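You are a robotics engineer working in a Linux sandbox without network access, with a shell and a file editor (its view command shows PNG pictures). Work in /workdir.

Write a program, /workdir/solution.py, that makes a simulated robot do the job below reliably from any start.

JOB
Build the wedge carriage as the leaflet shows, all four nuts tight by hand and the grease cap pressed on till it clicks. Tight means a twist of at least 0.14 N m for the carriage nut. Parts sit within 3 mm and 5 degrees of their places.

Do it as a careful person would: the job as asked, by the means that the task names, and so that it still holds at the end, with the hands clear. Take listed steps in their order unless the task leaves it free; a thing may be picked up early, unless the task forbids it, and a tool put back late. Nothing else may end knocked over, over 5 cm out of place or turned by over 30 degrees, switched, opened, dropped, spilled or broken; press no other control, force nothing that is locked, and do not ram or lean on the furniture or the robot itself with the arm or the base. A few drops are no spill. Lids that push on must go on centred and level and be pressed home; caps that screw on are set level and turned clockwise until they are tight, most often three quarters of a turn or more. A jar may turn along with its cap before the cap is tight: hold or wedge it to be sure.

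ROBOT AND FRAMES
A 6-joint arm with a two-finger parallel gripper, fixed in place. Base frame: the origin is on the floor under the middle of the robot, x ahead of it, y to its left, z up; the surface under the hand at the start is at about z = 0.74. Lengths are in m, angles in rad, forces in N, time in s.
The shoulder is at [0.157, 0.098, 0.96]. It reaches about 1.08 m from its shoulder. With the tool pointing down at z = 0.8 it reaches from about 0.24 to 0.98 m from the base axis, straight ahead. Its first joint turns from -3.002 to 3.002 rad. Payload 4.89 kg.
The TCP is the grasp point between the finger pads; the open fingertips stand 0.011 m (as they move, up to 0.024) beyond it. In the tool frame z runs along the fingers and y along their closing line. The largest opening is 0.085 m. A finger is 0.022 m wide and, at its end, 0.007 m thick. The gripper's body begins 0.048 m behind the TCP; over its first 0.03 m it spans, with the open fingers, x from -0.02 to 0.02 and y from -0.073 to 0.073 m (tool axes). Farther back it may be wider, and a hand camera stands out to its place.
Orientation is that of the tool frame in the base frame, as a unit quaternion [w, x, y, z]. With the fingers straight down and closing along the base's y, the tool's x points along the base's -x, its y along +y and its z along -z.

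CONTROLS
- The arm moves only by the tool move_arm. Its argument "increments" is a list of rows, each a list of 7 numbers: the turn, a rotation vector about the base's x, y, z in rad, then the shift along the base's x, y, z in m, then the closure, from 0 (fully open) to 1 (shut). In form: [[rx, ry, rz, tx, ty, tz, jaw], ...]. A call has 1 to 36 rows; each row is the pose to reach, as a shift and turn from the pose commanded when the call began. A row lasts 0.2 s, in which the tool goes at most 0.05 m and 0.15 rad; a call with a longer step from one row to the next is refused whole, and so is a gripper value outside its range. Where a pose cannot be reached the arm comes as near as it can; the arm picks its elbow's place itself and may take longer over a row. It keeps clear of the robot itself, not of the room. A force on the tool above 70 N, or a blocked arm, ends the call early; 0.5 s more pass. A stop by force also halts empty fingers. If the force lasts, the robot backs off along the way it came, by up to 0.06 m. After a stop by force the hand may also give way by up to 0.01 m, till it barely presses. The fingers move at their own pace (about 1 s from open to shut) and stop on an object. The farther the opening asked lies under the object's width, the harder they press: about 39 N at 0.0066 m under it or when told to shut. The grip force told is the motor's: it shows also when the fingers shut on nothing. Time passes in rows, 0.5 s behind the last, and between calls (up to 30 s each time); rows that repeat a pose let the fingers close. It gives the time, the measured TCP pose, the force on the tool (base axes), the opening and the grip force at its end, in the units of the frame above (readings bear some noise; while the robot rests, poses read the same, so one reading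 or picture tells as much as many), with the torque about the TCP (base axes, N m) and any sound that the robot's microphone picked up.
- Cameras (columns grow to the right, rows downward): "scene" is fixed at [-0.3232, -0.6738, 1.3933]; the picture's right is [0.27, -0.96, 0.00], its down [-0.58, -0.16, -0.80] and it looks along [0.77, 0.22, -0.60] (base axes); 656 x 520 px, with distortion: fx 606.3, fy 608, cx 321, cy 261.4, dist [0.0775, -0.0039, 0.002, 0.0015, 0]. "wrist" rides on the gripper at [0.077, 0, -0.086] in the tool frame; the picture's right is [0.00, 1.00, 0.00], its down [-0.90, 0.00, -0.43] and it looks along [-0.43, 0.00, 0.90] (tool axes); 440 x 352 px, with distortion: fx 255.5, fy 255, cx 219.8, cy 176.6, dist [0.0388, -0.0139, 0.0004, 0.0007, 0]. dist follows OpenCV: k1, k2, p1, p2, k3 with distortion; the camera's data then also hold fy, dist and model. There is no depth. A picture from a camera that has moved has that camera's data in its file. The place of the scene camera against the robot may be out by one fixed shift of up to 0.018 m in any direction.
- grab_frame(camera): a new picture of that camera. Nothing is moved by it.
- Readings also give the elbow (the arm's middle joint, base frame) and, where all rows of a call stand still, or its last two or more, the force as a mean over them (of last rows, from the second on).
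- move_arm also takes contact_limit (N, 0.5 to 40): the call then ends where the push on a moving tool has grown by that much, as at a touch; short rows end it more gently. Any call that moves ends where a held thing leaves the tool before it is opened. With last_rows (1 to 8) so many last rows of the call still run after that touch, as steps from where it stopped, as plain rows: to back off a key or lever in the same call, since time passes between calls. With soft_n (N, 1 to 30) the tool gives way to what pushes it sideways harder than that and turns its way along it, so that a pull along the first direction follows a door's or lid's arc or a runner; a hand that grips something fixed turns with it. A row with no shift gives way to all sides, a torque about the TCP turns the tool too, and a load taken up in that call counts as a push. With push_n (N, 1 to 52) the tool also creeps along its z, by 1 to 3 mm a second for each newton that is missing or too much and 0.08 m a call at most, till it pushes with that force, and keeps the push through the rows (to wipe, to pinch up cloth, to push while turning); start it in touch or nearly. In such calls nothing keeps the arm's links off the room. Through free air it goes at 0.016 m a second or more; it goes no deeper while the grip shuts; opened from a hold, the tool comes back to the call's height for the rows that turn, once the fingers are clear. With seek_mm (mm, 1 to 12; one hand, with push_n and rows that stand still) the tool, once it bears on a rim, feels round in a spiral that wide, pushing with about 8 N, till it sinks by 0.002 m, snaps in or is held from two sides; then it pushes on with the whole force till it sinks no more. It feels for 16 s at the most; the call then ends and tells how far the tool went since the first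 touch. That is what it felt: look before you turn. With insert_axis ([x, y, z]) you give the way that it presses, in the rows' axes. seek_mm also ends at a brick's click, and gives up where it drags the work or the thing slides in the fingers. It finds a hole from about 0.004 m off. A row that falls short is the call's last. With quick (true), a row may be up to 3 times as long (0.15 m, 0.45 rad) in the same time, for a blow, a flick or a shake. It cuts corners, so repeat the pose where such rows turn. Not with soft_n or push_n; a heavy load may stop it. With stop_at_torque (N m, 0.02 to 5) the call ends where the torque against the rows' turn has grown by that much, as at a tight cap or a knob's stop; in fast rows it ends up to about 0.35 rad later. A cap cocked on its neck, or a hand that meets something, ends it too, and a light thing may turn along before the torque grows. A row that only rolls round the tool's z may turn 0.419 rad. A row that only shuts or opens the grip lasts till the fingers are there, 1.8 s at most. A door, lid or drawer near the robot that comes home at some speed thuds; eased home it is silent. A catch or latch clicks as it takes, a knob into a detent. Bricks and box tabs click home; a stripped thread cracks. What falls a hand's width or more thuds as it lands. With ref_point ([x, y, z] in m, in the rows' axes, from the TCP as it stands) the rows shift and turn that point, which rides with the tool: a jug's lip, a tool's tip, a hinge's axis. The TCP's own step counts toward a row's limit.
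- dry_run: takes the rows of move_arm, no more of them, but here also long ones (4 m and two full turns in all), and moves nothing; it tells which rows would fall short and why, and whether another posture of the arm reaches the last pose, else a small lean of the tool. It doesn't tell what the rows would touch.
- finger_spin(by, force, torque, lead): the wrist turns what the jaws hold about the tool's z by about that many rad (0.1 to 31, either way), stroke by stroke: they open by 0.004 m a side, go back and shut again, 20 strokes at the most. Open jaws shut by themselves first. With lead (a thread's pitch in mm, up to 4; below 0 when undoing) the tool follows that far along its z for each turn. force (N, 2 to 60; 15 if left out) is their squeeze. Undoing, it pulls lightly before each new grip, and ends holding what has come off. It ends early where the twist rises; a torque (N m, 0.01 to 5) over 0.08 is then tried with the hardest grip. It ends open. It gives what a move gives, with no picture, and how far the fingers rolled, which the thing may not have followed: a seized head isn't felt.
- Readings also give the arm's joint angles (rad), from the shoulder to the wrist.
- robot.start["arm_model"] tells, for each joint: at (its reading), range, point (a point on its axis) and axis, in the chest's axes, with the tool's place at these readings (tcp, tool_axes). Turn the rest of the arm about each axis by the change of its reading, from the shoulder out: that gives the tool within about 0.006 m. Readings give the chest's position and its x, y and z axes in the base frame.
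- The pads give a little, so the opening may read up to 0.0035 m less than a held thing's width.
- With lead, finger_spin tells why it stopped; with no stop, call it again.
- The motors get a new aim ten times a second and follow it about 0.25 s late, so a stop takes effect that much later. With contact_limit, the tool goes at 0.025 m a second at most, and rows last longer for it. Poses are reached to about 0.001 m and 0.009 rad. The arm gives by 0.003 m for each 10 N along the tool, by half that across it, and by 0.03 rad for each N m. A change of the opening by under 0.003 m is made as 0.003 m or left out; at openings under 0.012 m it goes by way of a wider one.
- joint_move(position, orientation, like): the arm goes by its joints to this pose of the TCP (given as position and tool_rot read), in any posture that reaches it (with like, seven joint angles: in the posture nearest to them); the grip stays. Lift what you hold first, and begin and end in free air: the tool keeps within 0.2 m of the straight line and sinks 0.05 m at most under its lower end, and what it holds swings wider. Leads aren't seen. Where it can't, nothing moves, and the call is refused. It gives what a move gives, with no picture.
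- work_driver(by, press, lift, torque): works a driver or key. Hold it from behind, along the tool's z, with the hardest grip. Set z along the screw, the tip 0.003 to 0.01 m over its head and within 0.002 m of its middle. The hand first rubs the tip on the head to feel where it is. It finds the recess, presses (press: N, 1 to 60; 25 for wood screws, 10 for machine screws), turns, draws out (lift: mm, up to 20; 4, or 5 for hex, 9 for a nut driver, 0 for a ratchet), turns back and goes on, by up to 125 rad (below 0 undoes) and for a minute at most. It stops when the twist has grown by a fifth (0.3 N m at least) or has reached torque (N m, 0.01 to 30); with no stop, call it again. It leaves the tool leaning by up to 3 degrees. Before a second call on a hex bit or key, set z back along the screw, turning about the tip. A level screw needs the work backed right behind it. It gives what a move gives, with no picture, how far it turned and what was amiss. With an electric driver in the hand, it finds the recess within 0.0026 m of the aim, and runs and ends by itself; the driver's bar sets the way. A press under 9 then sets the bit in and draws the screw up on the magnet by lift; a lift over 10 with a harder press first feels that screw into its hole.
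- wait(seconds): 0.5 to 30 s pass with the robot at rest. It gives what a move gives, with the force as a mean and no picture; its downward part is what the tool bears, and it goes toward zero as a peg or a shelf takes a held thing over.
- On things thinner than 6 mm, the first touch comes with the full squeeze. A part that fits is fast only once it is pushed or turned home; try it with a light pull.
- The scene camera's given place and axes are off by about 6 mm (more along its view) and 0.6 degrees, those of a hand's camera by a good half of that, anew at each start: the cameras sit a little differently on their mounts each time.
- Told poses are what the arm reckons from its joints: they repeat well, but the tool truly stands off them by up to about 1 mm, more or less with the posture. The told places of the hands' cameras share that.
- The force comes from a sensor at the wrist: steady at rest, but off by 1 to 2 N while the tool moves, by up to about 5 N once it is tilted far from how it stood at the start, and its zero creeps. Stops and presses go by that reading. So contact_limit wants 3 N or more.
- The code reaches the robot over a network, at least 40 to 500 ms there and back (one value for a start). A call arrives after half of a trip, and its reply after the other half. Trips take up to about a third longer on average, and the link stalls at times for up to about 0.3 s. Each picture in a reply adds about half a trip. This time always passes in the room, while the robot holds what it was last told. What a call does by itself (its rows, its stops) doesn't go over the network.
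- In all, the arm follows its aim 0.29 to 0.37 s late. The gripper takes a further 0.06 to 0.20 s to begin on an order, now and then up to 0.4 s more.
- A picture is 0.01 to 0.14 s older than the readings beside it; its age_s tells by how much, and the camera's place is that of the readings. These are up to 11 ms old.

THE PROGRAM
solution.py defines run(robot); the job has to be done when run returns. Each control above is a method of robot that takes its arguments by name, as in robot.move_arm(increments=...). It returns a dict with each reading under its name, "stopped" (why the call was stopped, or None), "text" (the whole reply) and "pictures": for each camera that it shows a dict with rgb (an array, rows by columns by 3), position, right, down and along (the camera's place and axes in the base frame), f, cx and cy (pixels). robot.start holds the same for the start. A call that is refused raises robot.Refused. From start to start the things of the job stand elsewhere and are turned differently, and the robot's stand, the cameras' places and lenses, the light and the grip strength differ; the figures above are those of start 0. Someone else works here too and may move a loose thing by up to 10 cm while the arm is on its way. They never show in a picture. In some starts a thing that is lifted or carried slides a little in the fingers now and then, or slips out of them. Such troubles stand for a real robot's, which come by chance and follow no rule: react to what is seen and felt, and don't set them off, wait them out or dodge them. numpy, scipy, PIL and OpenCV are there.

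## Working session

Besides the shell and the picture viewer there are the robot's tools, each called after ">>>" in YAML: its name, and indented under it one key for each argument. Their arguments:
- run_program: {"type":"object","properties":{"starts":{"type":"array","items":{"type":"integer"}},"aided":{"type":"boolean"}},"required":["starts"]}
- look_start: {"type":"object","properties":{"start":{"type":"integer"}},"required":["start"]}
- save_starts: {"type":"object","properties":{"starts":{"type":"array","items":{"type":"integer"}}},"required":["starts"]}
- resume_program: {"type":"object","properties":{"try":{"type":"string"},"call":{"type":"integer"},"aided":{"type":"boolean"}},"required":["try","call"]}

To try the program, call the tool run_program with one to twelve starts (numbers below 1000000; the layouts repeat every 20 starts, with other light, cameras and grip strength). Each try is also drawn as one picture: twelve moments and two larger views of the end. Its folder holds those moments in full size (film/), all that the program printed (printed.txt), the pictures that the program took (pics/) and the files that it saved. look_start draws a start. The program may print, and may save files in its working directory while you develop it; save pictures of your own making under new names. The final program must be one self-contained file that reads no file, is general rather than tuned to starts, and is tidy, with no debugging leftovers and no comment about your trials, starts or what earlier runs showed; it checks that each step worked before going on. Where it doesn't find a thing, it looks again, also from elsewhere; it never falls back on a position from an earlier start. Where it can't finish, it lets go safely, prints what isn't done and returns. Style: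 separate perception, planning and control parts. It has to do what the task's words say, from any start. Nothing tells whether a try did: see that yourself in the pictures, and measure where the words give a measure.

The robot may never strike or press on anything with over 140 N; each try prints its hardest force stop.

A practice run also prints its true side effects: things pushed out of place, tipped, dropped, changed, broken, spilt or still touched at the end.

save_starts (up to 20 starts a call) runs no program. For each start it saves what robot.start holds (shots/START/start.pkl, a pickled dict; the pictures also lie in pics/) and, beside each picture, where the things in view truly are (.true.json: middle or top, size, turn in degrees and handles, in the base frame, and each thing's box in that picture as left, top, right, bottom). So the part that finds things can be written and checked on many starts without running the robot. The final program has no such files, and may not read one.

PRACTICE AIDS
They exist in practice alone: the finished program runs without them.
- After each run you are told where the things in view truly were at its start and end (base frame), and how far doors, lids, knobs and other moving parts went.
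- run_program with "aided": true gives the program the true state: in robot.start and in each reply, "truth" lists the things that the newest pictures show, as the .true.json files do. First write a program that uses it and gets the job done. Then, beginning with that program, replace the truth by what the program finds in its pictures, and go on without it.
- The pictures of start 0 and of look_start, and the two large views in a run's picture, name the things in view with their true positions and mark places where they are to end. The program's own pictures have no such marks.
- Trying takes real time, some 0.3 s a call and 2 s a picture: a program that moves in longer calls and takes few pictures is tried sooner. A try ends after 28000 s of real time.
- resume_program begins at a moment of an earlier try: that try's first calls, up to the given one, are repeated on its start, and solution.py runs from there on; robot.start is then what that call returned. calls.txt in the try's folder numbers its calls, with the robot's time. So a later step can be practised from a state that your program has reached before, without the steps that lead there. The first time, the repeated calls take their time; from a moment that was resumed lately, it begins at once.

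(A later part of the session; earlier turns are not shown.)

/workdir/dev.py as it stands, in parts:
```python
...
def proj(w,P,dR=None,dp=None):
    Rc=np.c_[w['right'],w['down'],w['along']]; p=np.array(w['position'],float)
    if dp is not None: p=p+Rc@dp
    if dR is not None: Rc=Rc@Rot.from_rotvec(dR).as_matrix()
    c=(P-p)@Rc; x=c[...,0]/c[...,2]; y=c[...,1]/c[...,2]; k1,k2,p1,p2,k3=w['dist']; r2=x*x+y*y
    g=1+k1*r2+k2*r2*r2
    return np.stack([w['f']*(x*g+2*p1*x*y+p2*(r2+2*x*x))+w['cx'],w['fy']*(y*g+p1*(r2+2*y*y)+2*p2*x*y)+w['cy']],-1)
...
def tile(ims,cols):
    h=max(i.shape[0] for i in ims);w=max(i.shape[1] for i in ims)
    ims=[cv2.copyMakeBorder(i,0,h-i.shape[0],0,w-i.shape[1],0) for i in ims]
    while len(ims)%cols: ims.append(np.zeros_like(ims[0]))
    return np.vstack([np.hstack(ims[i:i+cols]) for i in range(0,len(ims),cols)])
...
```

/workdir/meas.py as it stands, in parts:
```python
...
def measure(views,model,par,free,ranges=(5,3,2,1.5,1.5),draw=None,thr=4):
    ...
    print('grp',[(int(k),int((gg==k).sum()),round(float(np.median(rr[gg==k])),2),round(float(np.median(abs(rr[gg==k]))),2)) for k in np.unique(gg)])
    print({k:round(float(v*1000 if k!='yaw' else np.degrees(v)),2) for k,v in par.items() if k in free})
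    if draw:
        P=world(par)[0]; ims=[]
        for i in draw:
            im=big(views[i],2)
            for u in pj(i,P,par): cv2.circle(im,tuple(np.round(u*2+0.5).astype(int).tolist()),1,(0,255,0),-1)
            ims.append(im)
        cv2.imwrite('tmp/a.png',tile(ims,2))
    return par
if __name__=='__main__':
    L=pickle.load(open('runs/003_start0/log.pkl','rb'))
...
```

>>> run_program:
  starts: [100,101,102,103,104,105,106,107,108,109]
  aided: true

```text
start 100: the program ran to its end; ended at 52 s after 44 calls; force stops 0; side effects: none; picture: runs/004_start100/film.png
truly, at the start (base frame, m): carriage plate middle [0.486, -0.4, 0.769], turned -134.0 degrees; wear pad middle [0.686, -0.464, 0.746], turned -77.0 degrees; dowel pin middle [0.456, -0.226, 0.754], turned -49.0 degrees; brass shim middle [0.32, -0.695, 0.763], turned -45.0 degrees; spacer bar middle [0.649, -0.301, 0.749], turned -136.0 degrees; keeper bar middle [0.652, -0.187, 0.745], turned -156.0 degrees; thick washer middle [0.303, -0.559, 0.764], turned -135.0 degrees; thick washer middle [0.264, -0.599, 0.764], turned -135.0 degrees; wear pad middle [0.905, -0.262, 0.746], turned -145.0 degrees; dowel pin middle [0.16, -0.749, 0.754], turned 44.0 degrees; brass shim middle [0.358, -0.733, 0.763], turned -45.0 degrees; spacer bar middle [0.793, -0.292, 0.749], turned 27.0 degrees; keeper bar middle [0.783, -0.094, 0.745], turned 37.0 degrees; thick washer middle [0.224, -0.639, 0.764], turned -135.0 degrees; thick washer middle [0.184, -0.678, 0.764], turned -135.0 degrees; flanged bush middle [0.352, -0.825, 0.751], turned 110.0 degrees
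truly, at the end (base frame, m): carriage plate middle [0.486, -0.4, 0.769], turned -134.0 degrees; wear pad middle [0.686, -0.464, 0.746], turned -77.0 degrees; dowel pin middle [0.456, -0.226, 0.754], turned -49.0 degrees; brass shim middle [0.32, -0.695, 0.763], turned -45.0 degrees; spacer bar middle [0.649, -0.301, 0.749], turned -136.0 degrees; keeper bar middle [0.652, -0.187, 0.745], turned -156.0 degrees; wear pad middle [0.905, -0.262, 0.746], turned -145.0 degrees; dowel pin middle [0.16, -0.749, 0.754], turned 44.0 degrees; brass shim middle [0.358, -0.733, 0.763], turned -45.0 degrees; spacer bar middle [0.793, -0.292, 0.749], turned 27.0 degrees; keeper bar middle [0.783, -0.094, 0.745], turned 37.0 degrees; thick washer middle [0.224, -0.639, 0.764], turned -135.0 degrees; thick washer middle [0.184, -0.678, 0.764], turned -135.0 degrees; flanged bush middle [0.352, -0.825, 0.751], turned 110.0 degrees; carriage nut middle [0.287, -0.439, 0.745], turned 47.0 degrees; carriage nut middle [0.065, -0.645, 0.745], turned 48.0 degrees
48.192950963974

start 101: the program ran to its end; ended at 52 s after 44 calls; force stops 0; side effects: none; picture: runs/004_start101/film.png
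truly, at the start (base frame, m): carriage plate middle [0.365, -0.47, 0.769], turned -130.0 degrees; wear pad middle [0.603, -0.35, 0.746], turned -43.0 degrees; dowel pin middle [0.369, -0.805, 0.754], turned 155.0 degrees; brass shim middle [0.258, -0.744, 0.763], turned -40.0 degrees; spacer bar middle [0.472, -0.297, 0.749], turned -147.0 degrees; keeper bar middle [0.756, -0.117, 0.745], turned -172.0 degrees; thick washer middle [0.229, -0.61, 0.764], turned -130.0 degrees; thick washer middle [0.193, -0.653, 0.764], turned -130.0 degrees; wear pad middle [0.626, -0.456, 0.746], turned 75.0 degrees; dowel pin middle [0.054, -0.82, 0.754], turned -93.0 degrees; brass shim middle [0.299, -0.779, 0.763], turned -40.0 degrees; spacer bar middle [0.494, -0.211, 0.749], turned 30.0 degrees; keeper bar middle [0.592, -0.163, 0.745], turned 15.0 degrees; thick washer middle [0.157, -0.696, 0.764], turned -130.0 degrees; thick washer middle [0.121, -0.738, 0.764], turned -130.0 degrees; flanged bush middle [0.095, -0.6, 0.751], turned -4.0 degrees
truly, at the end (base frame, m): carriage plate middle [0.365, -0.47, 0.769], turned -130.0 degrees; wear pad middle [0.603, -0.35, 0.746], turned -43.0 degrees; dowel pin middle [0.369, -0.805, 0.754], turned 155.0 degrees; brass shim middle [0.258, -0.744, 0.763], turned -40.0 degrees; spacer bar middle [0.472, -0.297, 0.749], turned -147.0 degrees; keeper bar middle [0.756, -0.117, 0.745], turned -172.0 degrees; thick washer middle [0.229, -0.61, 0.764], turned -130.0 degrees; thick washer middle [0.193, -0.653, 0.764], turned -130.0 degrees; wear pad middle [0.626, -0.456, 0.746], turned 75.0 degrees; dowel pin middle [0.054, -0.82, 0.754], turned -93.0 degrees; brass shim middle [0.299, -0.779, 0.763], turned -40.0 degrees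; spacer bar middle [0.494, -0.211, 0.749], turned 30.0 degrees; keeper bar middle [0.592, -0.163, 0.745], turned 15.0 degrees; thick washer middle [0.157, -0.696, 0.764], turned -130.0 degrees; thick washer middle [0.121, -0.738, 0.764], turned -130.0 degrees; flanged bush middle [0.095, -0.6, 0.751], turned -4.0 degrees
49.13195300102234

start 102: the program ran to its end; ended at 51 s after 44 calls; force stops 0; side effects: none; picture: runs/004_start102/film.png
truly, at the start (base frame, m): carriage plate middle [0.455, -0.441, 0.769], turned -137.0 degrees; wear pad middle [0.692, -0.294, 0.746], turned 143.0 degrees; dowel pin middle [0.291, -0.387, 0.754], turned 2.0 degrees; brass shim middle [0.285, -0.66, 0.763], turned -45.0 degrees; spacer bar middle [0.527, -0.226, 0.749], turned 42.0 degrees; keeper bar middle [0.637, -0.121, 0.745], turned -138.0 degrees; thick washer middle [0.268, -0.524, 0.764], turned -135.0 degrees; thick washer middle [0.228, -0.564, 0.764], turned -135.0 degrees; wear pad middle [0.686, -0.413, 0.746], turned 139.0 degrees; dowel pin middle [0.55, -0.577, 0.754], turned 124.0 degrees; brass shim middle [0.323, -0.698, 0.763], turned -45.0 degrees; spacer bar middle [0.583, -0.172, 0.749], turned -134.0 degrees; keeper bar middle [0.817, -0.119, 0.745], turned 31.0 degrees; thick washer middle [0.189, -0.603, 0.764], turned -135.0 degrees; thick washer middle [0.149, -0.643, 0.764], turned -135.0 degrees; flanged bush middle [0.446, -0.664, 0.751], turned 31.0 degrees
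truly, at the end (base frame, m): carriage plate middle [0.455, -0.441, 0.769], turned -137.0 degrees; wear pad middle [0.692, -0.294, 0.746], turned 143.0 degrees; dowel pin middle [0.291, -0.387, 0.754], turned 2.0 degrees; brass shim middle [0.285, -0.66, 0.763], turned -45.0 degrees; spacer bar middle [0.527, -0.226, 0.749], turned 42.0 degrees; keeper bar middle [0.637, -0.121, 0.745], turned -138.0 degrees; thick washer middle [0.268, -0.524, 0.764], turned -135.0 degrees; thick washer middle [0.228, -0.564, 0.764], turned -135.0 degrees; wear pad middle [0.686, -0.413, 0.746], turned 139.0 degrees; dowel pin middle [0.55, -0.577, 0.754], turned 124.0 degrees; brass shim middle [0.323, -0.698, 0.763], turned -45.0 degrees; spacer bar middle [0.583, -0.172, 0.749], turned -134.0 degrees; keeper bar middle [0.817, -0.119, 0.745], turned 31.0 degrees; thick washer middle [0.189, -0.603, 0.764], turned -135.0 degrees; thick washer middle [0.149, -0.643, 0.764], turned -135.0 degrees; flanged bush middle [0.446, -0.664, 0.751], turned 31.0 degrees
46.80491781234741

start 103: the program ran to its end; ended at 65 s after 44 calls; force stops 0; side effects: none; picture: runs/004_start103/film.png
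truly, at the start (base frame, m): carriage plate middle [0.476, -0.34, 0.769], turned 46.0 degrees; wear pad middle [0.835, -0.157, 0.746], turned 54.0 degrees; dowel pin middle [0.187, -0.686, 0.754], turned -27.0 degrees; brass shim middle [0.307, -0.582, 0.763], turned -42.0 degrees; spacer bar middle [0.341, -0.195, 0.749], turned 145.0 degrees; keeper bar middle [0.618, -0.017, 0.745], turned -133.0 degrees; thick washer middle [0.283, -0.447, 0.764], turned -132.0 degrees; thick washer middle [0.245, -0.489, 0.764], turned -132.0 degrees; wear pad middle [0.666, -0.154, 0.746], turned -30.0 degrees; dowel pin middle [0.115, -0.614, 0.754], turned -132.0 degrees; brass shim middle [0.347, -0.618, 0.763], turned -42.0 degrees; spacer bar middle [0.722, 0.04, 0.749], turned -75.0 degrees; keeper bar middle [0.546, -0.082, 0.745], turned -111.0 degrees; thick washer middle [0.208, -0.531, 0.764], turned -132.0 degrees; thick washer middle [0.171, -0.573, 0.764], turned -132.0 degrees; flanged bush middle [0.134, -0.394, 0.751], turned 10.0 degrees
truly, at the end (base frame, m): carriage plate middle [0.476, -0.34, 0.769], turned 46.0 degrees; wear pad middle [0.835, -0.157, 0.746], turned 54.0 degrees; dowel pin middle [0.187, -0.686, 0.754], turned -27.0 degrees; brass shim middle [0.307, -0.582, 0.763], turned -42.0 degrees; spacer bar middle [0.341, -0.195, 0.749], turned 145.0 degrees; keeper bar middle [0.618, -0.017, 0.745], turned -133.0 degrees; thick washer middle [0.283, -0.447, 0.764], turned -132.0 degrees; thick washer middle [0.245, -0.489, 0.764], turned -132.0 degrees; wear pad middle [0.666, -0.154, 0.746], turned -30.0 degrees; dowel pin middle [0.115, -0.614, 0.754], turned -132.0 degrees; brass shim middle [0.347, -0.618, 0.763], turned -42.0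 degrees; spacer bar middle [0.722, 0.04, 0.749], turned -75.0 degrees; keeper bar middle [0.546, -0.082, 0.745], turned -111.0 degrees; thick washer middle [0.208, -0.531, 0.764], turned -132.0 degrees; thick washer middle [0.171, -0.573, 0.764], turned -132.0 degrees; flanged bush middle [0.134, -0.394, 0.751], turned 10.0 degrees
56.54214358329773

start 104: the program ran to its end; ended at 47 s after 44 calls; force stops 0; side effects: none; picture: runs/004_start104/film.png
truly, at the start (base frame, m): carriage plate middle [0.47, -0.363, 0.769], turned 136.0 degrees; wear pad middle [0.704, -0.242, 0.746], turned 148.0 degrees; dowel pin middle [0.33, -0.421, 0.754], turned -132.0 degrees; brass shim middle [0.32, -0.624, 0.763], turned -45.0 degrees; spacer bar middle [0.558, -0.217, 0.749], turned -129.0 degrees; keeper bar middle [0.591, -0.132, 0.745], turned 25.0 degrees; thick washer middle [0.303, -0.489, 0.764], turned -135.0 degrees; thick washer middle [0.264, -0.528, 0.764], turned -135.0 degrees; wear pad middle [0.826, -0.317, 0.746], turned 42.0 degrees; dowel pin middle [0.306, -0.372, 0.754], turned -48.0 degrees; brass shim middle [0.359, -0.663, 0.763], turned -45.0 degrees; spacer bar middle [0.741, -0.034, 0.749], turned -173.0 degrees; keeper bar middle [0.839, -0.166, 0.745], turned 93.0 degrees; thick washer middle [0.224, -0.568, 0.764], turned -135.0 degrees; thick washer middle [0.185, -0.607, 0.764], turned -135.0 degrees; flanged bush middle [0.407, -0.733, 0.751], turned 107.0 degrees
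truly, at the end (base frame, m): carriage plate middle [0.47, -0.363, 0.769], turned 136.0 degrees; wear pad middle [0.704, -0.242, 0.746], turned 148.0 degrees; dowel pin middle [0.33, -0.421, 0.754], turned -132.0 degrees; brass shim middle [0.32, -0.624, 0.763], turned -45.0 degrees; spacer bar middle [0.558, -0.217, 0.749], turned -129.0 degrees; keeper bar middle [0.591, -0.132, 0.745], turned 25.0 degrees; thick washer middle [0.303, -0.489, 0.764], turned -135.0 degrees; thick washer middle [0.264, -0.528, 0.764], turned -135.0 degrees; wear pad middle [0.826, -0.317, 0.746], turned 42.0 degrees; dowel pin middle [0.306, -0.372, 0.754], turned -48.0 degrees; brass shim middle [0.359, -0.663, 0.763], turned -45.0 degrees; spacer bar middle [0.741, -0.034, 0.749], turned -173.0 degrees; keeper bar middle [0.839, -0.166, 0.745], turned 93.0 degrees; thick washer middle [0.224, -0.568, 0.764], turned -135.0 degrees; thick washer middle [0.185, -0.607, 0.764], turned -135.0 degrees; flanged bush middle [0.407, -0.733, 0.751], turned 107.0 degrees
43.74260354042053

start 105: the program ran to its end; ended at 58 s after 44 calls; force stops 0; side effects: none; picture: runs/004_start105/film.png
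truly, at the start (base frame, m): carriage plate middle [0.421, -0.378, 0.769], turned -135.0 degrees; wear pad middle [0.628, -0.301, 0.746], turned -68.0 degrees; dowel pin middle [0.179, -0.406, 0.754], turned 102.0 degrees; brass shim middle [0.277, -0.62, 0.763], turned -45.0 degrees; spacer bar middle [0.34, -0.25, 0.749], turned 125.0 degrees; keeper bar middle [0.572, -0.1, 0.745], turned -123.0 degrees; thick washer middle [0.26, -0.484, 0.764], turned -135.0 degrees; thick washer middle [0.22, -0.524, 0.764], turned -135.0 degrees; wear pad middle [0.773, -0.234, 0.746], turned 18.0 degrees; dowel pin middle [0.471, -0.502, 0.754], turned 147.0 degrees; brass shim middle [0.315, -0.658, 0.763], turned -45.0 degrees; spacer bar middle [0.486, -0.161, 0.749], turned -111.0 degrees; keeper bar middle [0.695, -0.039, 0.745], turned -135.0 degrees; thick washer middle [0.181, -0.563, 0.764], turned -135.0 degrees; thick washer middle [0.141, -0.603, 0.764], turned -135.0 degrees; flanged bush middle [0.048, -0.575, 0.751], turned 87.0 degrees
truly, at the end (base frame, m): carriage plate middle [0.421, -0.378, 0.769], turned -135.0 degrees; wear pad middle [0.628, -0.301, 0.746], turned -68.0 degrees; brass shim middle [0.277, -0.62, 0.763], turned -45.0 degrees; spacer bar middle [0.34, -0.25, 0.749], turned 125.0 degrees; keeper bar middle [0.572, -0.1, 0.745], turned -123.0 degrees; wear pad middle [0.773, -0.234, 0.746], turned 18.0 degrees; dowel pin middle [0.471, -0.502, 0.754], turned 147.0 degrees; brass shim middle [0.315, -0.658, 0.763], turned -45.0 degrees; spacer bar middle [0.486, -0.161, 0.749], turned -111.0 degrees; keeper bar middle [0.695, -0.039, 0.745], turned -135.0 degrees; thick washer middle [0.181, -0.563, 0.764], turned -135.0 degrees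; thick washer middle [0.141, -0.603, 0.764], turned -135.0 degrees; flanged bush middle [0.048, -0.575, 0.751], turned 87.0 degrees; carriage nut middle [0.219, -0.359, 0.745], turned 112.0 degrees; carriage nut middle [0.118, -0.568, 0.759], turned -108.0 degrees; grease cap middle [0.06, -0.681, 0.746], turned -67.0 degrees
51.712162256240845

start 106: the program ran to its end; ended at 47 s after 44 calls; force stops 0; side effects: none; picture: runs/004_start106/film.png
truly, at the start (base frame, m): carriage plate middle [0.466, -0.515, 0.769], turned -124.0 degrees; wear pad middle [0.634, -0.357, 0.746], turned -29.0 degrees; dowel pin middle [0.147, -0.797, 0.754], turned 39.0 degrees; brass shim middle [0.297, -0.738, 0.763], turned -44.0 degrees; spacer bar middle [0.638, -0.171, 0.749], turned -158.0 degrees; keeper bar middle [0.785, -0.131, 0.745], turned -163.0 degrees; thick washer middle [0.279, -0.603, 0.764], turned -134.0 degrees; thick washer middle [0.239, -0.643, 0.764], turned -134.0 degrees; wear pad middle [0.756, -0.458, 0.746], turned -36.0 degrees; dowel pin middle [0.346, -0.423, 0.754], turned 44.0 degrees; brass shim middle [0.336, -0.776, 0.763], turned -44.0 degrees; spacer bar middle [0.451, -0.249, 0.749], turned 146.0 degrees; keeper bar middle [0.561, -0.281, 0.745], turned -47.0 degrees; thick washer middle [0.2, -0.683, 0.764], turned -134.0 degrees; thick washer middle [0.161, -0.723, 0.764], turned -134.0 degrees; flanged bush middle [0.299, -0.388, 0.751], turned -16.0 degrees
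truly, at the end (base frame, m): carriage plate middle [0.466, -0.515, 0.769], turned -124.0 degrees; wear pad middle [0.634, -0.357, 0.746], turned -29.0 degrees; dowel pin middle [0.147, -0.797, 0.754], turned 39.0 degrees; brass shim middle [0.297, -0.738, 0.763], turned -44.0 degrees; spacer bar middle [0.638, -0.171, 0.749], turned -158.0 degrees; keeper bar middle [0.785, -0.131, 0.745], turned -163.0 degrees; thick washer middle [0.279, -0.603, 0.764], turned -134.0 degrees; thick washer middle [0.239, -0.643, 0.764], turned -134.0 degrees; wear pad middle [0.756, -0.458, 0.746], turned -36.0 degrees; dowel pin middle [0.346, -0.423, 0.754], turned 44.0 degrees; brass shim middle [0.336, -0.776, 0.763], turned -44.0 degrees; spacer bar middle [0.451, -0.249, 0.749], turned 146.0 degrees; keeper bar middle [0.561, -0.281, 0.745], turned -47.0 degrees; thick washer middle [0.2, -0.683, 0.764], turned -134.0 degrees; thick washer middle [0.161, -0.723, 0.764], turned -134.0 degrees; flanged bush middle [0.299, -0.388, 0.751], turned -16.0 degrees
45.260185956954956

start 107: the program ran to its end; ended at 57 s after 44 calls; force stops 0; side effects: none; picture: runs/004_start107/film.png
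truly, at the start (base frame, m): carriage plate middle [0.424, -0.433, 0.769], turned 123.0 degrees; wear pad middle [0.539, -0.269, 0.746], turned -141.0 degrees; dowel pin middle [0.33, -0.544, 0.754], turned -61.0 degrees; brass shim middle [0.249, -0.695, 0.763], turned -45.0 degrees; spacer bar middle [0.44, -0.161, 0.749], turned 133.0 degrees; keeper bar middle [0.663, -0.121, 0.745], turned 141.0 degrees; thick washer middle [0.233, -0.559, 0.764], turned -135.0 degrees; thick washer middle [0.193, -0.599, 0.764], turned -135.0 degrees; wear pad middle [0.625, -0.375, 0.746], turned 75.0 degrees; dowel pin middle [0.135, -0.827, 0.754], turned 85.0 degrees; brass shim middle [0.288, -0.733, 0.763], turned -45.0 degrees; spacer bar middle [0.65, -0.277, 0.749], turned 52.0 degrees; keeper bar middle [0.808, -0.389, 0.745], turned 10.0 degrees; thick washer middle [0.153, -0.639, 0.764], turned -135.0 degrees; thick washer middle [0.114, -0.678, 0.764], turned -135.0 degrees; flanged bush middle [0.067, -0.646, 0.765], turned -36.0 degrees
truly, at the end (base frame, m): carriage plate middle [0.424, -0.433, 0.769], turned 123.0 degrees; wear pad middle [0.539, -0.269, 0.746], turned -141.0 degrees; dowel pin middle [0.33, -0.544, 0.754], turned -61.0 degrees; brass shim middle [0.249, -0.695, 0.763], turned -45.0 degrees; spacer bar middle [0.44, -0.161, 0.749], turned 133.0 degrees; keeper bar middle [0.663, -0.121, 0.745], turned 141.0 degrees; thick washer middle [0.233, -0.559, 0.764], turned -135.0 degrees; thick washer middle [0.193, -0.599, 0.764], turned -135.0 degrees; wear pad middle [0.625, -0.375, 0.746], turned 75.0 degrees; dowel pin middle [0.135, -0.827, 0.754], turned 85.0 degrees; brass shim middle [0.288, -0.733, 0.763], turned -45.0 degrees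; spacer bar middle [0.65, -0.277, 0.749], turned 52.0 degrees; keeper bar middle [0.808, -0.389, 0.745], turned 10.0 degrees; thick washer middle [0.153, -0.639, 0.764], turned -135.0 degrees; thick washer middle [0.114, -0.678, 0.764], turned -135.0 degrees; flanged bush middle [0.067, -0.646, 0.765], turned -36.0 degrees
51.38858222961426

start 108: the program ran to its end; ended at 51 s after 44 calls; force stops 0; side effects: none; picture: runs/004_start108/film.png
truly, at the start (base frame, m): carriage plate middle [0.519, -0.559, 0.769], turned 121.0 degrees; wear pad middle [0.659, -0.451, 0.746], turned -132.0 degrees; dowel pin middle [0.506, -0.767, 0.754], turned 0.0 degrees; brass shim middle [0.32, -0.766, 0.763], turned -45.0 degrees; spacer bar middle [0.433, -0.355, 0.749], turned -65.0 degrees; keeper bar middle [0.825, -0.22, 0.745], turned -147.0 degrees; thick washer middle [0.303, -0.63, 0.764], turned -135.0 degrees; thick washer middle [0.264, -0.67, 0.764], turned -135.0 degrees; wear pad middle [0.877, -0.512, 0.746], turned 127.0 degrees; dowel pin middle [0.175, -0.598, 0.754], turned 145.0 degrees; brass shim middle [0.359, -0.804, 0.763], turned -45.0 degrees; spacer bar middle [0.555, -0.331, 0.749], turned -134.0 degrees; keeper bar middle [0.711, -0.236, 0.745], turned -123.0 degrees; thick washer middle [0.224, -0.709, 0.764], turned -135.0 degrees; thick washer middle [0.185, -0.749, 0.764], turned -135.0 degrees; flanged bush middle [0.38, -0.631, 0.756], turned 86.0 degrees
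truly, at the end (base frame, m): carriage plate middle [0.519, -0.559, 0.769], turned 121.0 degrees; wear pad middle [0.659, -0.451, 0.746], turned -132.0 degrees; dowel pin middle [0.506, -0.767, 0.754], turned 0.0 degrees; brass shim middle [0.32, -0.766, 0.763], turned -45.0 degrees; spacer bar middle [0.433, -0.355, 0.749], turned -65.0 degrees; keeper bar middle [0.825, -0.22, 0.745], turned -147.0 degrees; thick washer middle [0.303, -0.63, 0.764], turned -135.0 degrees; thick washer middle [0.264, -0.67, 0.764], turned -135.0 degrees; wear pad middle [0.877, -0.512, 0.746], turned 127.0 degrees; dowel pin middle [0.175, -0.598, 0.754], turned 145.0 degrees; brass shim middle [0.359, -0.804, 0.763], turned -45.0 degrees; spacer bar middle [0.555, -0.331, 0.749], turned -134.0 degrees; keeper bar middle [0.711, -0.236, 0.745], turned -123.0 degrees; thick washer middle [0.224, -0.709, 0.764], turned -135.0 degrees; thick washer middle [0.185, -0.749, 0.764], turned -135.0 degrees; flanged bush middle [0.38, -0.631, 0.756], turned 86.0 degrees
48.5725736618042

start 109: the program ran to its end; ended at 69 s after 44 calls; force stops 0; side effects: none; picture: runs/004_start109/film.png
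truly, at the start (base frame, m): carriage plate middle [0.55, -0.51, 0.769], turned -132.0 degrees; wear pad middle [0.911, -0.332, 0.746], turned -34.0 degrees; dowel pin middle [0.116, -0.761, 0.754], turned 36.0 degrees; brass shim middle [0.365, -0.759, 0.763], turned -48.0 degrees; spacer bar middle [0.668, -0.36, 0.749], turned -134.0 degrees; keeper bar middle [0.693, -0.251, 0.745], turned -97.0 degrees; thick washer middle [0.356, -0.622, 0.764], turned -138.0 degrees; thick washer middle [0.314, -0.66, 0.764], turned -138.0 degrees; wear pad middle [0.813, -0.506, 0.746], turned -37.0 degrees; dowel pin middle [0.621, -0.678, 0.754], turned 173.0 degrees; brass shim middle [0.401, -0.799, 0.763], turned -48.0 degrees; spacer bar middle [0.481, -0.362, 0.749], turned 136.0 degrees; keeper bar middle [0.813, -0.15, 0.745], turned -92.0 degrees; thick washer middle [0.273, -0.697, 0.764], turned -138.0 degrees; thick washer middle [0.231, -0.734, 0.764], turned -138.0 degrees; flanged bush middle [0.207, -0.842, 0.751], turned 14.0 degrees
truly, at the end (base frame, m): carriage plate middle [0.55, -0.51, 0.769], turned -132.0 degrees; wear pad middle [0.911, -0.332, 0.746], turned -34.0 degrees; dowel pin middle [0.116, -0.761, 0.754], turned 36.0 degrees; brass shim middle [0.365, -0.759, 0.763], turned -48.0 degrees; spacer bar middle [0.668, -0.36, 0.749], turned -134.0 degrees; keeper bar middle [0.693, -0.251, 0.745], turned -97.0 degrees; thick washer middle [0.356, -0.622, 0.764], turned -138.0 degrees; thick washer middle [0.314, -0.66, 0.764], turned -138.0 degrees; wear pad middle [0.813, -0.506, 0.746], turned -37.0 degrees; dowel pin middle [0.621, -0.678, 0.754], turned 173.0 degrees; brass shim middle [0.401, -0.799, 0.763], turned -48.0 degrees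; spacer bar middle [0.481, -0.362, 0.749], turned 136.0 degrees; keeper bar middle [0.813, -0.15, 0.745], turned -92.0 degrees; thick washer middle [0.273, -0.697, 0.764], turned -138.0 degrees; thick washer middle [0.231, -0.734, 0.764], turned -138.0 degrees; flanged bush middle [0.207, -0.842, 0.751], turned 14.0 degrees
58.58613133430481
```

```bash
ls /workdir/runs
```

```text
002_start0
003_start0
004_start100
004_start101
004_start102
004_start103
004_start104
004_start105
004_start106
004_start107
004_start108
004_start109
```

>>> run_program:
  starts: [110,111,112,113,114,115,116,117,118,119]
  aided: true

```text
start 110: the program ran to its end; ended at 51 s after 44 calls; force stops 0; side effects: none; picture: runs/005_start110/film.png
truly, at the start (base frame, m): carriage plate middle [0.544, -0.423, 0.769], turned -147.0 degrees; wear pad middle [1.003, -0.358, 0.746], turned 160.0 degrees; dowel pin middle [0.353, -0.885, 0.754], turned 139.0 degrees; brass shim middle [0.426, -0.73, 0.763], turned -45.0 degrees; spacer bar middle [0.741, -0.523, 0.749], turned -173.0 degrees; keeper bar middle [0.785, -0.207, 0.745], turned -122.0 degrees; thick washer middle [0.409, -0.595, 0.764], turned -135.0 degrees; thick washer middle [0.37, -0.634, 0.764], turned -135.0 degrees; wear pad middle [0.839, -0.447, 0.746], turned -176.0 degrees; dowel pin middle [0.323, -0.852, 0.754], turned -178.0 degrees; brass shim middle [0.465, -0.769, 0.763], turned -45.0 degrees; spacer bar middle [0.7, -0.24, 0.749], turned 34.0 degrees; keeper bar middle [0.88, -0.099, 0.745], turned 39.0 degrees; thick washer middle [0.33, -0.674, 0.764], turned -135.0 degrees; thick washer middle [0.291, -0.713, 0.764], turned -135.0 degrees; flanged bush middle [0.605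, -0.595, 0.751], turned -54.0 degrees
truly, at the end (base frame, m): carriage plate middle [0.544, -0.423, 0.769], turned -147.0 degrees; wear pad middle [1.003, -0.358, 0.746], turned 160.0 degrees; dowel pin middle [0.353, -0.885, 0.754], turned 139.0 degrees; brass shim middle [0.426, -0.73, 0.763], turned -45.0 degrees; spacer bar middle [0.741, -0.523, 0.749], turned -173.0 degrees; keeper bar middle [0.785, -0.207, 0.745], turned -122.0 degrees; thick washer middle [0.409, -0.595, 0.764], turned -135.0 degrees; thick washer middle [0.37, -0.634, 0.764], turned -135.0 degrees; wear pad middle [0.839, -0.447, 0.746], turned -176.0 degrees; dowel pin middle [0.323, -0.852, 0.754], turned -178.0 degrees; brass shim middle [0.465, -0.769, 0.763], turned -45.0 degrees; spacer bar middle [0.7, -0.24, 0.749], turned 34.0 degrees; keeper bar middle [0.88, -0.099, 0.745], turned 39.0 degrees; thick washer middle [0.33, -0.674, 0.764], turned -135.0 degrees; thick washer middle [0.291, -0.713, 0.764], turned -135.0 degrees; flanged bush middle [0.605, -0.595, 0.751], turned -54.0 degrees
44.31001114845276

start 111: the program ran to its end; ended at 55 s after 44 calls; force stops 0; side effects: none; picture: runs/005_start111/film.png
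truly, at the start (base frame, m): carriage plate middle [0.545, -0.415, 0.769], turned -136.0 degrees; wear pad middle [0.72, -0.326, 0.746], turned 17.0 degrees; dowel pin middle [0.153, -0.65, 0.754], turned 76.0 degrees; brass shim middle [0.388, -0.734, 0.763], turned -44.0 degrees; spacer bar middle [0.689, -0.204, 0.749], turned 128.0 degrees; keeper bar middle [0.923, -0.233, 0.745], turned -22.0 degrees; thick washer middle [0.368, -0.598, 0.764], turned -134.0 degrees; thick washer middle [0.329, -0.639, 0.764], turned -134.0 degrees; wear pad middle [0.802, -0.296, 0.746], turned -124.0 degrees; dowel pin middle [0.62, -0.581, 0.754], turned -16.0 degrees; brass shim middle [0.427, -0.771, 0.763], turned -44.0 degrees; spacer bar middle [0.62, -0.16, 0.749], turned -52.0 degrees; keeper bar middle [0.831, -0.071, 0.745], turned 81.0 degrees; thick washer middle [0.291, -0.679, 0.764], turned -134.0 degrees; thick washer middle [0.252, -0.72, 0.764], turned -134.0 degrees; flanged bush middle [0.521, -0.629, 0.751], turned -136.0 degrees
truly, at the end (base frame, m): carriage plate middle [0.545, -0.415, 0.769], turned -136.0 degrees; wear pad middle [0.72, -0.326, 0.746], turned 17.0 degrees; dowel pin middle [0.153, -0.65, 0.754], turned 76.0 degrees; brass shim middle [0.388, -0.734, 0.763], turned -44.0 degrees; spacer bar middle [0.689, -0.204, 0.749], turned 128.0 degrees; keeper bar middle [0.923, -0.233, 0.745], turned -22.0 degrees; thick washer middle [0.368, -0.598, 0.764], turned -134.0 degrees; thick washer middle [0.329, -0.639, 0.764], turned -134.0 degrees; wear pad middle [0.802, -0.296, 0.746], turned -124.0 degrees; dowel pin middle [0.62, -0.581, 0.754], turned -16.0 degrees; brass shim middle [0.427, -0.771, 0.763], turned -44.0 degrees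; spacer bar middle [0.62, -0.16, 0.749], turned -52.0 degrees; keeper bar middle [0.831, -0.071, 0.745], turned 81.0 degrees; thick washer middle [0.291, -0.679, 0.764], turned -134.0 degrees; thick washer middle [0.252, -0.72, 0.764], turned -134.0 degrees; flanged bush middle [0.521, -0.629, 0.751], turned -136.0 degrees
48.53444743156433

start 112: the program ran to its end; ended at 49 s after 44 calls; force stops 0; side effects: none; picture: runs/005_start112/film.png
truly, at the start (base frame, m): carriage plate middle [0.495, -0.429, 0.769], turned 135.0 degrees; wear pad middle [0.675, -0.268, 0.746], turned -44.0 degrees; dowel pin middle [0.045, -0.689, 0.754], turned -26.0 degrees; brass shim middle [0.28, -0.689, 0.763], turned -55.0 degrees; spacer bar middle [0.713, -0.312, 0.749], turned 142.0 degrees; keeper bar middle [0.595, -0.185, 0.745], turned -138.0 degrees; thick washer middle [0.287, -0.552, 0.764], turned -145.0 degrees; thick washer middle [0.241, -0.584, 0.764], turned -145.0 degrees; wear pad middle [0.832, -0.406, 0.746], turned 149.0 degrees; dowel pin middle [0.309, -0.373, 0.754], turned 55.0 degrees; brass shim middle [0.312, -0.733, 0.763], turned -55.0 degrees; spacer bar middle [0.549, -0.249, 0.749], turned -137.0 degrees; keeper bar middle [0.67, -0.088, 0.745], turned -126.0 degrees; thick washer middle [0.195, -0.617, 0.764], turned -145.0 degrees; thick washer middle [0.15, -0.649, 0.764], turned -145.0 degrees; flanged bush middle [0.201, -0.469, 0.751], turned 171.0 degrees
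truly, at the end (base frame, m): carriage plate middle [0.495, -0.429, 0.769], turned 135.0 degrees; wear pad middle [0.675, -0.268, 0.746], turned -44.0 degrees; dowel pin middle [0.045, -0.689, 0.754], turned -26.0 degrees; brass shim middle [0.28, -0.689, 0.763], turned -55.0 degrees; spacer bar middle [0.713, -0.312, 0.749], turned 142.0 degrees; keeper bar middle [0.595, -0.185, 0.745], turned -138.0 degrees; thick washer middle [0.287, -0.552, 0.764], turned -145.0 degrees; thick washer middle [0.241, -0.584, 0.764], turned -145.0 degrees; wear pad middle [0.832, -0.406, 0.746], turned 149.0 degrees; dowel pin middle [0.309, -0.373, 0.754], turned 55.0 degrees; brass shim middle [0.312, -0.733, 0.763], turned -55.0 degrees; spacer bar middle [0.549, -0.249, 0.749], turned -137.0 degrees; keeper bar middle [0.67, -0.088, 0.745], turned -126.0 degrees; thick washer middle [0.195, -0.617, 0.764], turned -145.0 degrees; thick washer middle [0.15, -0.649, 0.764], turned -145.0 degrees; flanged bush middle [0.201, -0.469, 0.751], turned 171.0 degrees
44.04608488082886

start 113: the program ran to its end; ended at 70 s after 44 calls; force stops 0; side effects: none; picture: runs/005_start113/film.png
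truly, at the start (base frame, m): carriage plate middle [0.612, -0.42, 0.769], turned -135.0 degrees; wear pad middle [0.898, -0.217, 0.746], turned 152.0 degrees; dowel pin middle [0.741, -0.54, 0.754], turned -20.0 degrees; brass shim middle [0.474, -0.681, 0.763], turned -44.0 degrees; spacer bar middle [0.848, -0.398, 0.749], turned -35.0 degrees; keeper bar middle [0.763, -0.247, 0.745], turned -50.0 degrees; thick washer middle [0.455, -0.545, 0.764], turned -134.0 degrees; thick washer middle [0.416, -0.585, 0.764], turned -134.0 degrees; wear pad middle [0.954, -0.271, 0.746], turned -27.0 degrees; dowel pin middle [0.478, -0.829, 0.745], turned -106.0 degrees; brass shim middle [0.513, -0.718, 0.763], turned -44.0 degrees; spacer bar middle [0.665, -0.171, 0.749], turned 83.0 degrees; keeper bar middle [0.838, -0.084, 0.745], turned -175.0 degrees; thick washer middle [0.377, -0.626, 0.764], turned -134.0 degrees; thick washer middle [0.338, -0.666, 0.764], turned -134.0 degrees; flanged bush middle [0.383, -0.364, 0.751], turned -66.0 degrees
truly, at the end (base frame, m): carriage plate middle [0.612, -0.42, 0.769], turned -135.0 degrees; wear pad middle [0.898, -0.217, 0.746], turned 152.0 degrees; dowel pin middle [0.741, -0.54, 0.754], turned -20.0 degrees; brass shim middle [0.474, -0.681, 0.763], turned -44.0 degrees; spacer bar middle [0.848, -0.398, 0.749], turned -35.0 degrees; keeper bar middle [0.763, -0.247, 0.745], turned -50.0 degrees; thick washer middle [0.455, -0.545, 0.764], turned -134.0 degrees; wear pad middle [0.954, -0.271, 0.746], turned -27.0 degrees; dowel pin middle [0.478, -0.829, 0.745], turned -106.0 degrees; brass shim middle [0.513, -0.718, 0.763], turned -44.0 degrees; spacer bar middle [0.665, -0.171, 0.749], turned 83.0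 degrees; keeper bar middle [0.838, -0.084, 0.745], turned -175.0 degrees; thick washer middle [0.338, -0.666, 0.764], turned -134.0 degrees; flanged bush middle [0.383, -0.364, 0.751], turned -66.0 degrees; carriage nut middle [0.431, -0.415, 0.745], turned -54.0 degrees; carriage nut middle [0.365, -0.433, 0.745], turned 64.0 degrees
56.027862787246704

start 114: the program ran to its end; ended at 54 s after 44 calls; force stops 0; side effects: none; picture: runs/005_start114/film.png
truly, at the start (base frame, m): carriage plate middle [0.591, 0.002, 0.769], turned -103.0 degrees; wear pad middle [0.655, 0.364, 0.746], turned -132.0 degrees; dowel pin middle [0.714, -0.17, 0.754], turned 38.0 degrees; brass shim middle [0.618, -0.315, 0.763], turned 0.0 degrees; spacer bar middle [0.405, -0.059, 0.749], turned -167.0 degrees; keeper bar middle [0.448, 0.253, 0.745], turned -180.0 degrees; thick washer middle [0.51, -0.231, 0.764], turned -90.0 degrees; thick washer middle [0.51, -0.287, 0.764], turned -90.0 degrees; wear pad middle [0.634, 0.252, 0.746], turned 99.0 degrees; dowel pin middle [0.413, -0.461, 0.754], turned 129.0 degrees; brass shim middle [0.672, -0.315, 0.763], turned 0.0 degrees; spacer bar middle [0.528, 0.255, 0.749], turned 5.0 degrees; keeper bar middle [0.577, 0.46, 0.745], turned 91.0 degrees; thick washer middle [0.51, -0.343, 0.764], turned -90.0 degrees; thick washer middle [0.51, -0.399, 0.764], turned -90.0 degrees; flanged bush middle [0.574, -0.45, 0.756], turned 172.0 degrees
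truly, at the end (base frame, m): carriage plate middle [0.591, 0.002, 0.769], turned -103.0 degrees; wear pad middle [0.655, 0.364, 0.746], turned -132.0 degrees; dowel pin middle [0.714, -0.17, 0.754], turned 38.0 degrees; brass shim middle [0.618, -0.315, 0.763], turned 0.0 degrees; spacer bar middle [0.405, -0.059, 0.749], turned -167.0 degrees; keeper bar middle [0.448, 0.253, 0.745], turned -180.0 degrees; thick washer middle [0.51, -0.231, 0.764], turned -90.0 degrees; thick washer middle [0.51, -0.287, 0.764], turned -90.0 degrees; wear pad middle [0.634, 0.252, 0.746], turned 99.0 degrees; dowel pin middle [0.413, -0.461, 0.754], turned 129.0 degrees; brass shim middle [0.672, -0.315, 0.763], turned 0.0 degrees; spacer bar middle [0.528, 0.255, 0.749], turned 5.0 degrees; keeper bar middle [0.577, 0.46, 0.745], turned 91.0 degrees; thick washer middle [0.51, -0.343, 0.764], turned -90.0 degrees; thick washer middle [0.51, -0.399, 0.764], turned -90.0 degrees; flanged bush middle [0.574, -0.45, 0.756], turned 172.0 degrees
47.568259954452515

start 115: the program ran to its end; ended at 58 s after 44 calls; force stops 0; side effects: none; picture: runs/005_start115/film.png
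truly, at the start (base frame, m): carriage plate middle [0.551, -0.524, 0.769], turned 127.0 degrees; wear pad middle [0.695, -0.156, 0.746], turned -151.0 degrees; dowel pin middle [0.433, -0.605, 0.754], turned -179.0 degrees; brass shim middle [0.356, -0.731, 0.763], turned -45.0 degrees; spacer bar middle [0.488, -0.324, 0.749], turned -49.0 degrees; keeper bar middle [0.953, -0.355, 0.745], turned -16.0 degrees; thick washer middle [0.339, -0.595, 0.764], turned -135.0 degrees; thick washer middle [0.299, -0.634, 0.764], turned -135.0 degrees; wear pad middle [0.846, -0.507, 0.746], turned -150.0 degrees; dowel pin middle [0.526, -0.765, 0.754], turned 25.0 degrees; brass shim middle [0.394, -0.769, 0.763], turned -45.0 degrees; spacer bar middle [0.64, -0.314, 0.749], turned -18.0 degrees; keeper bar middle [0.905, -0.178, 0.745], turned 150.0 degrees; thick washer middle [0.259, -0.674, 0.764], turned -135.0 degrees; thick washer middle [0.22, -0.714, 0.764], turned -135.0 degrees; flanged bush middle [0.323, -0.436, 0.751], turned 83.0 degrees
truly, at the end (base frame, m): carriage plate middle [0.551, -0.524, 0.769], turned 127.0 degrees; wear pad middle [0.695, -0.156, 0.746], turned -151.0 degrees; dowel pin middle [0.433, -0.605, 0.754], turned -179.0 degrees; brass shim middle [0.356, -0.731, 0.763], turned -45.0 degrees; spacer bar middle [0.488, -0.324, 0.749], turned -49.0 degrees; keeper bar middle [0.953, -0.355, 0.745], turned -16.0 degrees; thick washer middle [0.339, -0.595, 0.764], turned -135.0 degrees; thick washer middle [0.299, -0.634, 0.764], turned -135.0 degrees; wear pad middle [0.846, -0.507, 0.746], turned -150.0 degrees; dowel pin middle [0.526, -0.765, 0.754], turned 25.0 degrees; brass shim middle [0.394, -0.769, 0.763], turned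 -45.0 degrees; spacer bar middle [0.64, -0.314, 0.749], turned -18.0 degrees; keeper bar middle [0.905, -0.178, 0.745], turned 150.0 degrees; thick washer middle [0.259, -0.674, 0.764], turned -135.0 degrees; thick washer middle [0.22, -0.714, 0.764], turned -135.0 degrees; flanged bush middle [0.323, -0.436, 0.751], turned 83.0 degrees
47.986456632614136

start 116: the program ran to its end; ended at 51 s after 44 calls; force stops 0; side effects: none; picture: runs/005_start116/film.png
truly, at the start (base frame, m): carriage plate middle [0.456, -0.484, 0.769], turned -135.0 degrees; wear pad middle [0.49, -0.228, 0.746], turned 153.0 degrees; dowel pin middle [0.552, -0.645, 0.754], turned -153.0 degrees; brass shim middle [0.304, -0.741, 0.763], turned -47.0 degrees; spacer bar middle [0.802, -0.307, 0.749], turned -122.0 degrees; keeper bar middle [0.628, -0.168, 0.745], turned -152.0 degrees; thick washer middle [0.291, -0.605, 0.764], turned -137.0 degrees; thick washer middle [0.25, -0.643, 0.764], turned -137.0 degrees; wear pad middle [0.713, -0.413, 0.746], turned -116.0 degrees; dowel pin middle [0.152, -0.53, 0.754], turned -165.0 degrees; brass shim middle [0.341, -0.78, 0.763], turned -47.0 degrees; spacer bar middle [0.616, -0.29, 0.749], turned 53.0 degrees; keeper bar middle [0.771, -0.073, 0.745], turned -166.0 degrees; thick washer middle [0.209, -0.681, 0.764], turned -137.0 degrees; thick washer middle [0.168, -0.72, 0.764], turned -137.0 degrees; flanged bush middle [0.387, -0.628, 0.756], turned -49.0 degrees
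truly, at the end (base frame, m): carriage plate middle [0.456, -0.484, 0.769], turned -135.0 degrees; wear pad middle [0.49, -0.228, 0.746], turned 153.0 degrees; dowel pin middle [0.552, -0.645, 0.754], turned -153.0 degrees; brass shim middle [0.304, -0.741, 0.763], turned -47.0 degrees; spacer bar middle [0.802, -0.307, 0.749], turned -122.0 degrees; keeper bar middle [0.628, -0.168, 0.745], turned -152.0 degrees; thick washer middle [0.291, -0.605, 0.764], turned -137.0 degrees; thick washer middle [0.25, -0.643, 0.764], turned -137.0 degrees; wear pad middle [0.713, -0.413, 0.746], turned -116.0 degrees; dowel pin middle [0.152, -0.53, 0.754], turned -165.0 degrees; brass shim middle [0.341, -0.78, 0.763], turned -47.0 degrees; spacer bar middle [0.616, -0.29, 0.749], turned 53.0 degrees; keeper bar middle [0.771, -0.073, 0.745], turned -166.0 degrees; thick washer middle [0.209, -0.681, 0.764], turned -137.0 degrees; thick washer middle [0.168, -0.72, 0.764], turned -137.0 degrees; flanged bush middle [0.387, -0.628, 0.756], turned -49.0 degrees
43.353232622146606

start 117: the program ran to its end; ended at 54 s after 44 calls; force stops 0; side effects: none; picture: runs/005_start117/film.png
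truly, at the start (base frame, m): carriage plate middle [0.416, -0.472, 0.769], turned -131.0 degrees; wear pad middle [0.621, -0.244, 0.746], turned -39.0 degrees; dowel pin middle [0.347, -0.346, 0.754], turned -177.0 degrees; brass shim middle [0.214, -0.66, 0.763], turned -45.0 degrees; spacer bar middle [0.472, -0.241, 0.749], turned -152.0 degrees; keeper bar middle [0.696, -0.349, 0.745], turned 61.0 degrees; thick washer middle [0.197, -0.524, 0.764], turned -135.0 degrees; thick washer middle [0.158, -0.564, 0.764], turned -135.0 degrees; wear pad middle [0.702, -0.099, 0.746], turned 55.0 degrees; dowel pin middle [0.249, -0.757, 0.754], turned 146.0 degrees; brass shim middle [0.252, -0.698, 0.763], turned -45.0 degrees; spacer bar middle [0.522, -0.168, 0.749], turned -137.0 degrees; keeper bar middle [0.562, -0.04, 0.745], turned 144.0 degrees; thick washer middle [0.118, -0.603, 0.764], turned -135.0 degrees; thick washer middle [0.078, -0.643, 0.764], turned -135.0 degrees; flanged bush middle [0.117, -0.687, 0.765], turned 152.0 degrees
truly, at the end (base frame, m): carriage plate middle [0.416, -0.472, 0.769], turned -131.0 degrees; wear pad middle [0.621, -0.244, 0.746], turned -39.0 degrees; dowel pin middle [0.347, -0.346, 0.754], turned -177.0 degrees; brass shim middle [0.214, -0.66, 0.763], turned -45.0 degrees; spacer bar middle [0.472, -0.241, 0.749], turned -152.0 degrees; keeper bar middle [0.696, -0.349, 0.745], turned 61.0 degrees; thick washer middle [0.197, -0.524, 0.764], turned -135.0 degrees; thick washer middle [0.158, -0.564, 0.764], turned -135.0 degrees; wear pad middle [0.702, -0.099, 0.746], turned 55.0 degrees; dowel pin middle [0.249, -0.757, 0.754], turned 146.0 degrees; brass shim middle [0.252, -0.698, 0.763], turned -45.0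 degrees; spacer bar middle [0.522, -0.168, 0.749], turned -137.0 degrees; keeper bar middle [0.562, -0.04, 0.745], turned 144.0 degrees; thick washer middle [0.118, -0.603, 0.764], turned -135.0 degrees; thick washer middle [0.078, -0.643, 0.764], turned -135.0 degrees; flanged bush middle [0.117, -0.687, 0.765], turned 152.0 degrees
46.596545696258545

start 118: the program ran to its end; ended at 52 s after 44 calls; force stops 0; side effects: none; picture: runs/005_start118/film.png
truly, at the start (base frame, m): carriage plate middle [0.415, -0.396, 0.769], turned -129.0 degrees; wear pad middle [0.656, -0.146, 0.746], turned 113.0 degrees; dowel pin middle [0.165, -0.375, 0.754], turned -176.0 degrees; brass shim middle [0.249, -0.624, 0.763], turned -45.0 degrees; spacer bar middle [0.31, -0.239, 0.749], turned 157.0 degrees; keeper bar middle [0.658, -0.289, 0.745], turned 45.0 degrees; thick washer middle [0.233, -0.489, 0.764], turned -135.0 degrees; thick washer middle [0.193, -0.528, 0.764], turned -135.0 degrees; wear pad middle [0.569, -0.293, 0.746], turned -133.0 degrees; dowel pin middle [0.15, -0.758, 0.754], turned 9.0 degrees; brass shim middle [0.288, -0.663, 0.763], turned -45.0 degrees; spacer bar middle [0.541, -0.121, 0.749], turned -47.0 degrees; keeper bar middle [0.766, -0.019, 0.745], turned 156.0 degrees; thick washer middle [0.153, -0.568, 0.764], turned -135.0 degrees; thick washer middle [0.114, -0.607, 0.764], turned -135.0 degrees; flanged bush middle [0.22, -0.329, 0.751], turned -123.0 degrees
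truly, at the end (base frame, m): carriage plate middle [0.415, -0.396, 0.769], turned -129.0 degrees; wear pad middle [0.656, -0.146, 0.746], turned 113.0 degrees; dowel pin middle [0.165, -0.375, 0.754], turned -176.0 degrees; brass shim middle [0.249, -0.624, 0.763], turned -45.0 degrees; spacer bar middle [0.31, -0.239, 0.749], turned 157.0 degrees; keeper bar middle [0.658, -0.289, 0.745], turned 45.0 degrees; thick washer middle [0.233, -0.489, 0.764], turned -135.0 degrees; thick washer middle [0.193, -0.528, 0.764], turned -135.0 degrees; wear pad middle [0.569, -0.293, 0.746], turned -133.0 degrees; dowel pin middle [0.15, -0.758, 0.754], turned 9.0 degrees; brass shim middle [0.288, -0.663, 0.763], turned -45.0 degrees; spacer bar middle [0.541, -0.121, 0.749], turned -47.0 degrees; keeper bar middle [0.766, -0.019, 0.745], turned 156.0 degrees; thick washer middle [0.153, -0.568, 0.764], turned -135.0 degrees; thick washer middle [0.114, -0.607, 0.764], turned -135.0 degrees; flanged bush middle [0.22, -0.329, 0.751], turned -123.0 degrees
46.725526571273804

start 119: the program ran to its end; ended at 61 s after 44 calls; force stops 0; side effects: none; picture: runs/005_start119/film.png
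truly, at the start (base frame, m): carriage plate middle [0.436, -0.426, 0.769], turned 52.0 degrees; wear pad middle [0.684, -0.518, 0.746], turned 144.0 degrees; dowel pin middle [0.434, -0.898, 0.754], turned -102.0 degrees; brass shim middle [0.25, -0.766, 0.763], turned -45.0 degrees; spacer bar middle [0.505, -0.628, 0.749], turned -63.0 degrees; keeper bar middle [0.638, -0.263, 0.745], turned -135.0 degrees; thick washer middle [0.233, -0.63, 0.764], turned -135.0 degrees; thick washer middle [0.193, -0.67, 0.764], turned -135.0 degrees; wear pad middle [0.742, -0.411, 0.746], turned 19.0 degrees; dowel pin middle [0.247, -0.511, 0.754], turned -134.0 degrees; brass shim middle [0.288, -0.804, 0.763], turned -45.0 degrees; spacer bar middle [0.582, -0.312, 0.749], turned 49.0 degrees; keeper bar middle [0.771, -0.213, 0.745], turned 71.0 degrees; thick washer middle [0.153, -0.709, 0.764], turned -135.0 degrees; thick washer middle [0.114, -0.749, 0.764], turned -135.0 degrees; flanged bush middle [0.325, -0.84, 0.751], turned -143.0 degrees
truly, at the end (base frame, m): carriage plate middle [0.436, -0.426, 0.769], turned 52.0 degrees; wear pad middle [0.684, -0.518, 0.746], turned 144.0 degrees; dowel pin middle [0.434, -0.898, 0.754], turned -102.0 degrees; brass shim middle [0.25, -0.766, 0.763], turned -45.0 degrees; spacer bar middle [0.505, -0.628, 0.749], turned -63.0 degrees; keeper bar middle [0.638, -0.263, 0.745], turned -135.0 degrees; thick washer middle [0.233, -0.63, 0.764], turned -135.0 degrees; thick washer middle [0.193, -0.67, 0.764], turned -135.0 degrees; wear pad middle [0.742, -0.411, 0.746], turned 19.0 degrees; dowel pin middle [0.247, -0.511, 0.754], turned -134.0 degrees; brass shim middle [0.288, -0.804, 0.763], turned -45.0 degrees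; spacer bar middle [0.582, -0.312, 0.749], turned 49.0 degrees; keeper bar middle [0.771, -0.213, 0.745], turned 71.0 degrees; thick washer middle [0.153, -0.709, 0.764], turned -135.0 degrees; thick washer middle [0.114, -0.749, 0.764], turned -135.0 degrees; flanged bush middle [0.325, -0.84, 0.751], turned -143.0 degrees
52.617008686065674
```

```bash
cd /workdir; cat > tmp/mos.py <<'EOF'
import sys,glob; sys.path.insert(0,'.')
from dev import *
def mosaic(L,res=0.0015):
    c=np.array([x for x in L[-1][3] if x['name']=='carriage plate'][0]['centre']); yaw=-np.pi/4 if c[1]<-0.2 else 0
    ex=np.array([np.sin(yaw),-np.cos(yaw),0]); ey=np.array([np.cos(yaw),np.sin(yaw),0])
    X,Y=np.meshgrid(np.arange(-0.65,0.65,res),np.arange(1.1,0.33,-res)); P=X[...,None]*ex+Y[...,None]*ey+[0,0,0.745]
    out=np.zeros(X.shape+(3,),np.uint8); best=np.full(X.shape,1e9)
    for tag,w,d,t in L:
        if tag!='survey': continue
        uv=proj(w,P).astype(np.float32); dd=P-w['position']; dep=dd@w['along']
        ok=(dep>0.6*np.linalg.norm(dd,axis=2))&(uv[...,0]>1)&(uv[...,0]<438)&(uv[...,1]>1)&((uv[...,1]<214)|((abs(uv[...,0]-220)<80)&(uv[...,1]<340)))
        cost=np.where(ok,np.linalg.norm(dd,axis=2),1e9); m=cost<best; best[m]=cost[m]
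        out[m]=cv2.remap(np.ascontiguousarray(w['rgb'][:,:,::-1]),uv[...,0],uv[...,1],cv2.INTER_LINEAR)[m]
    return out
if __name__=='__main__':
    ims=[]
    for s in sys.argv[1:]:
        im=mosaic(pickle.load(open(glob.glob(f'runs/00[45]_start{s}/log.pkl')[0],'rb'))); cv2.putText(im,s,(5,20),0,0.7,(0,255,255),2); ims.append(im)
    cv2.imwrite('tmp/a.png',tile(ims,2))
EOF
python3 tmp/mos.py 106 110 113 114 117 119
```

```text
/workdir/tmp/mos.py:10: RuntimeWarning: overflow encountered in cast
  uv=proj(w,P).astype(np.float32); dd=P-w['position']; dep=dd@w['along']
```

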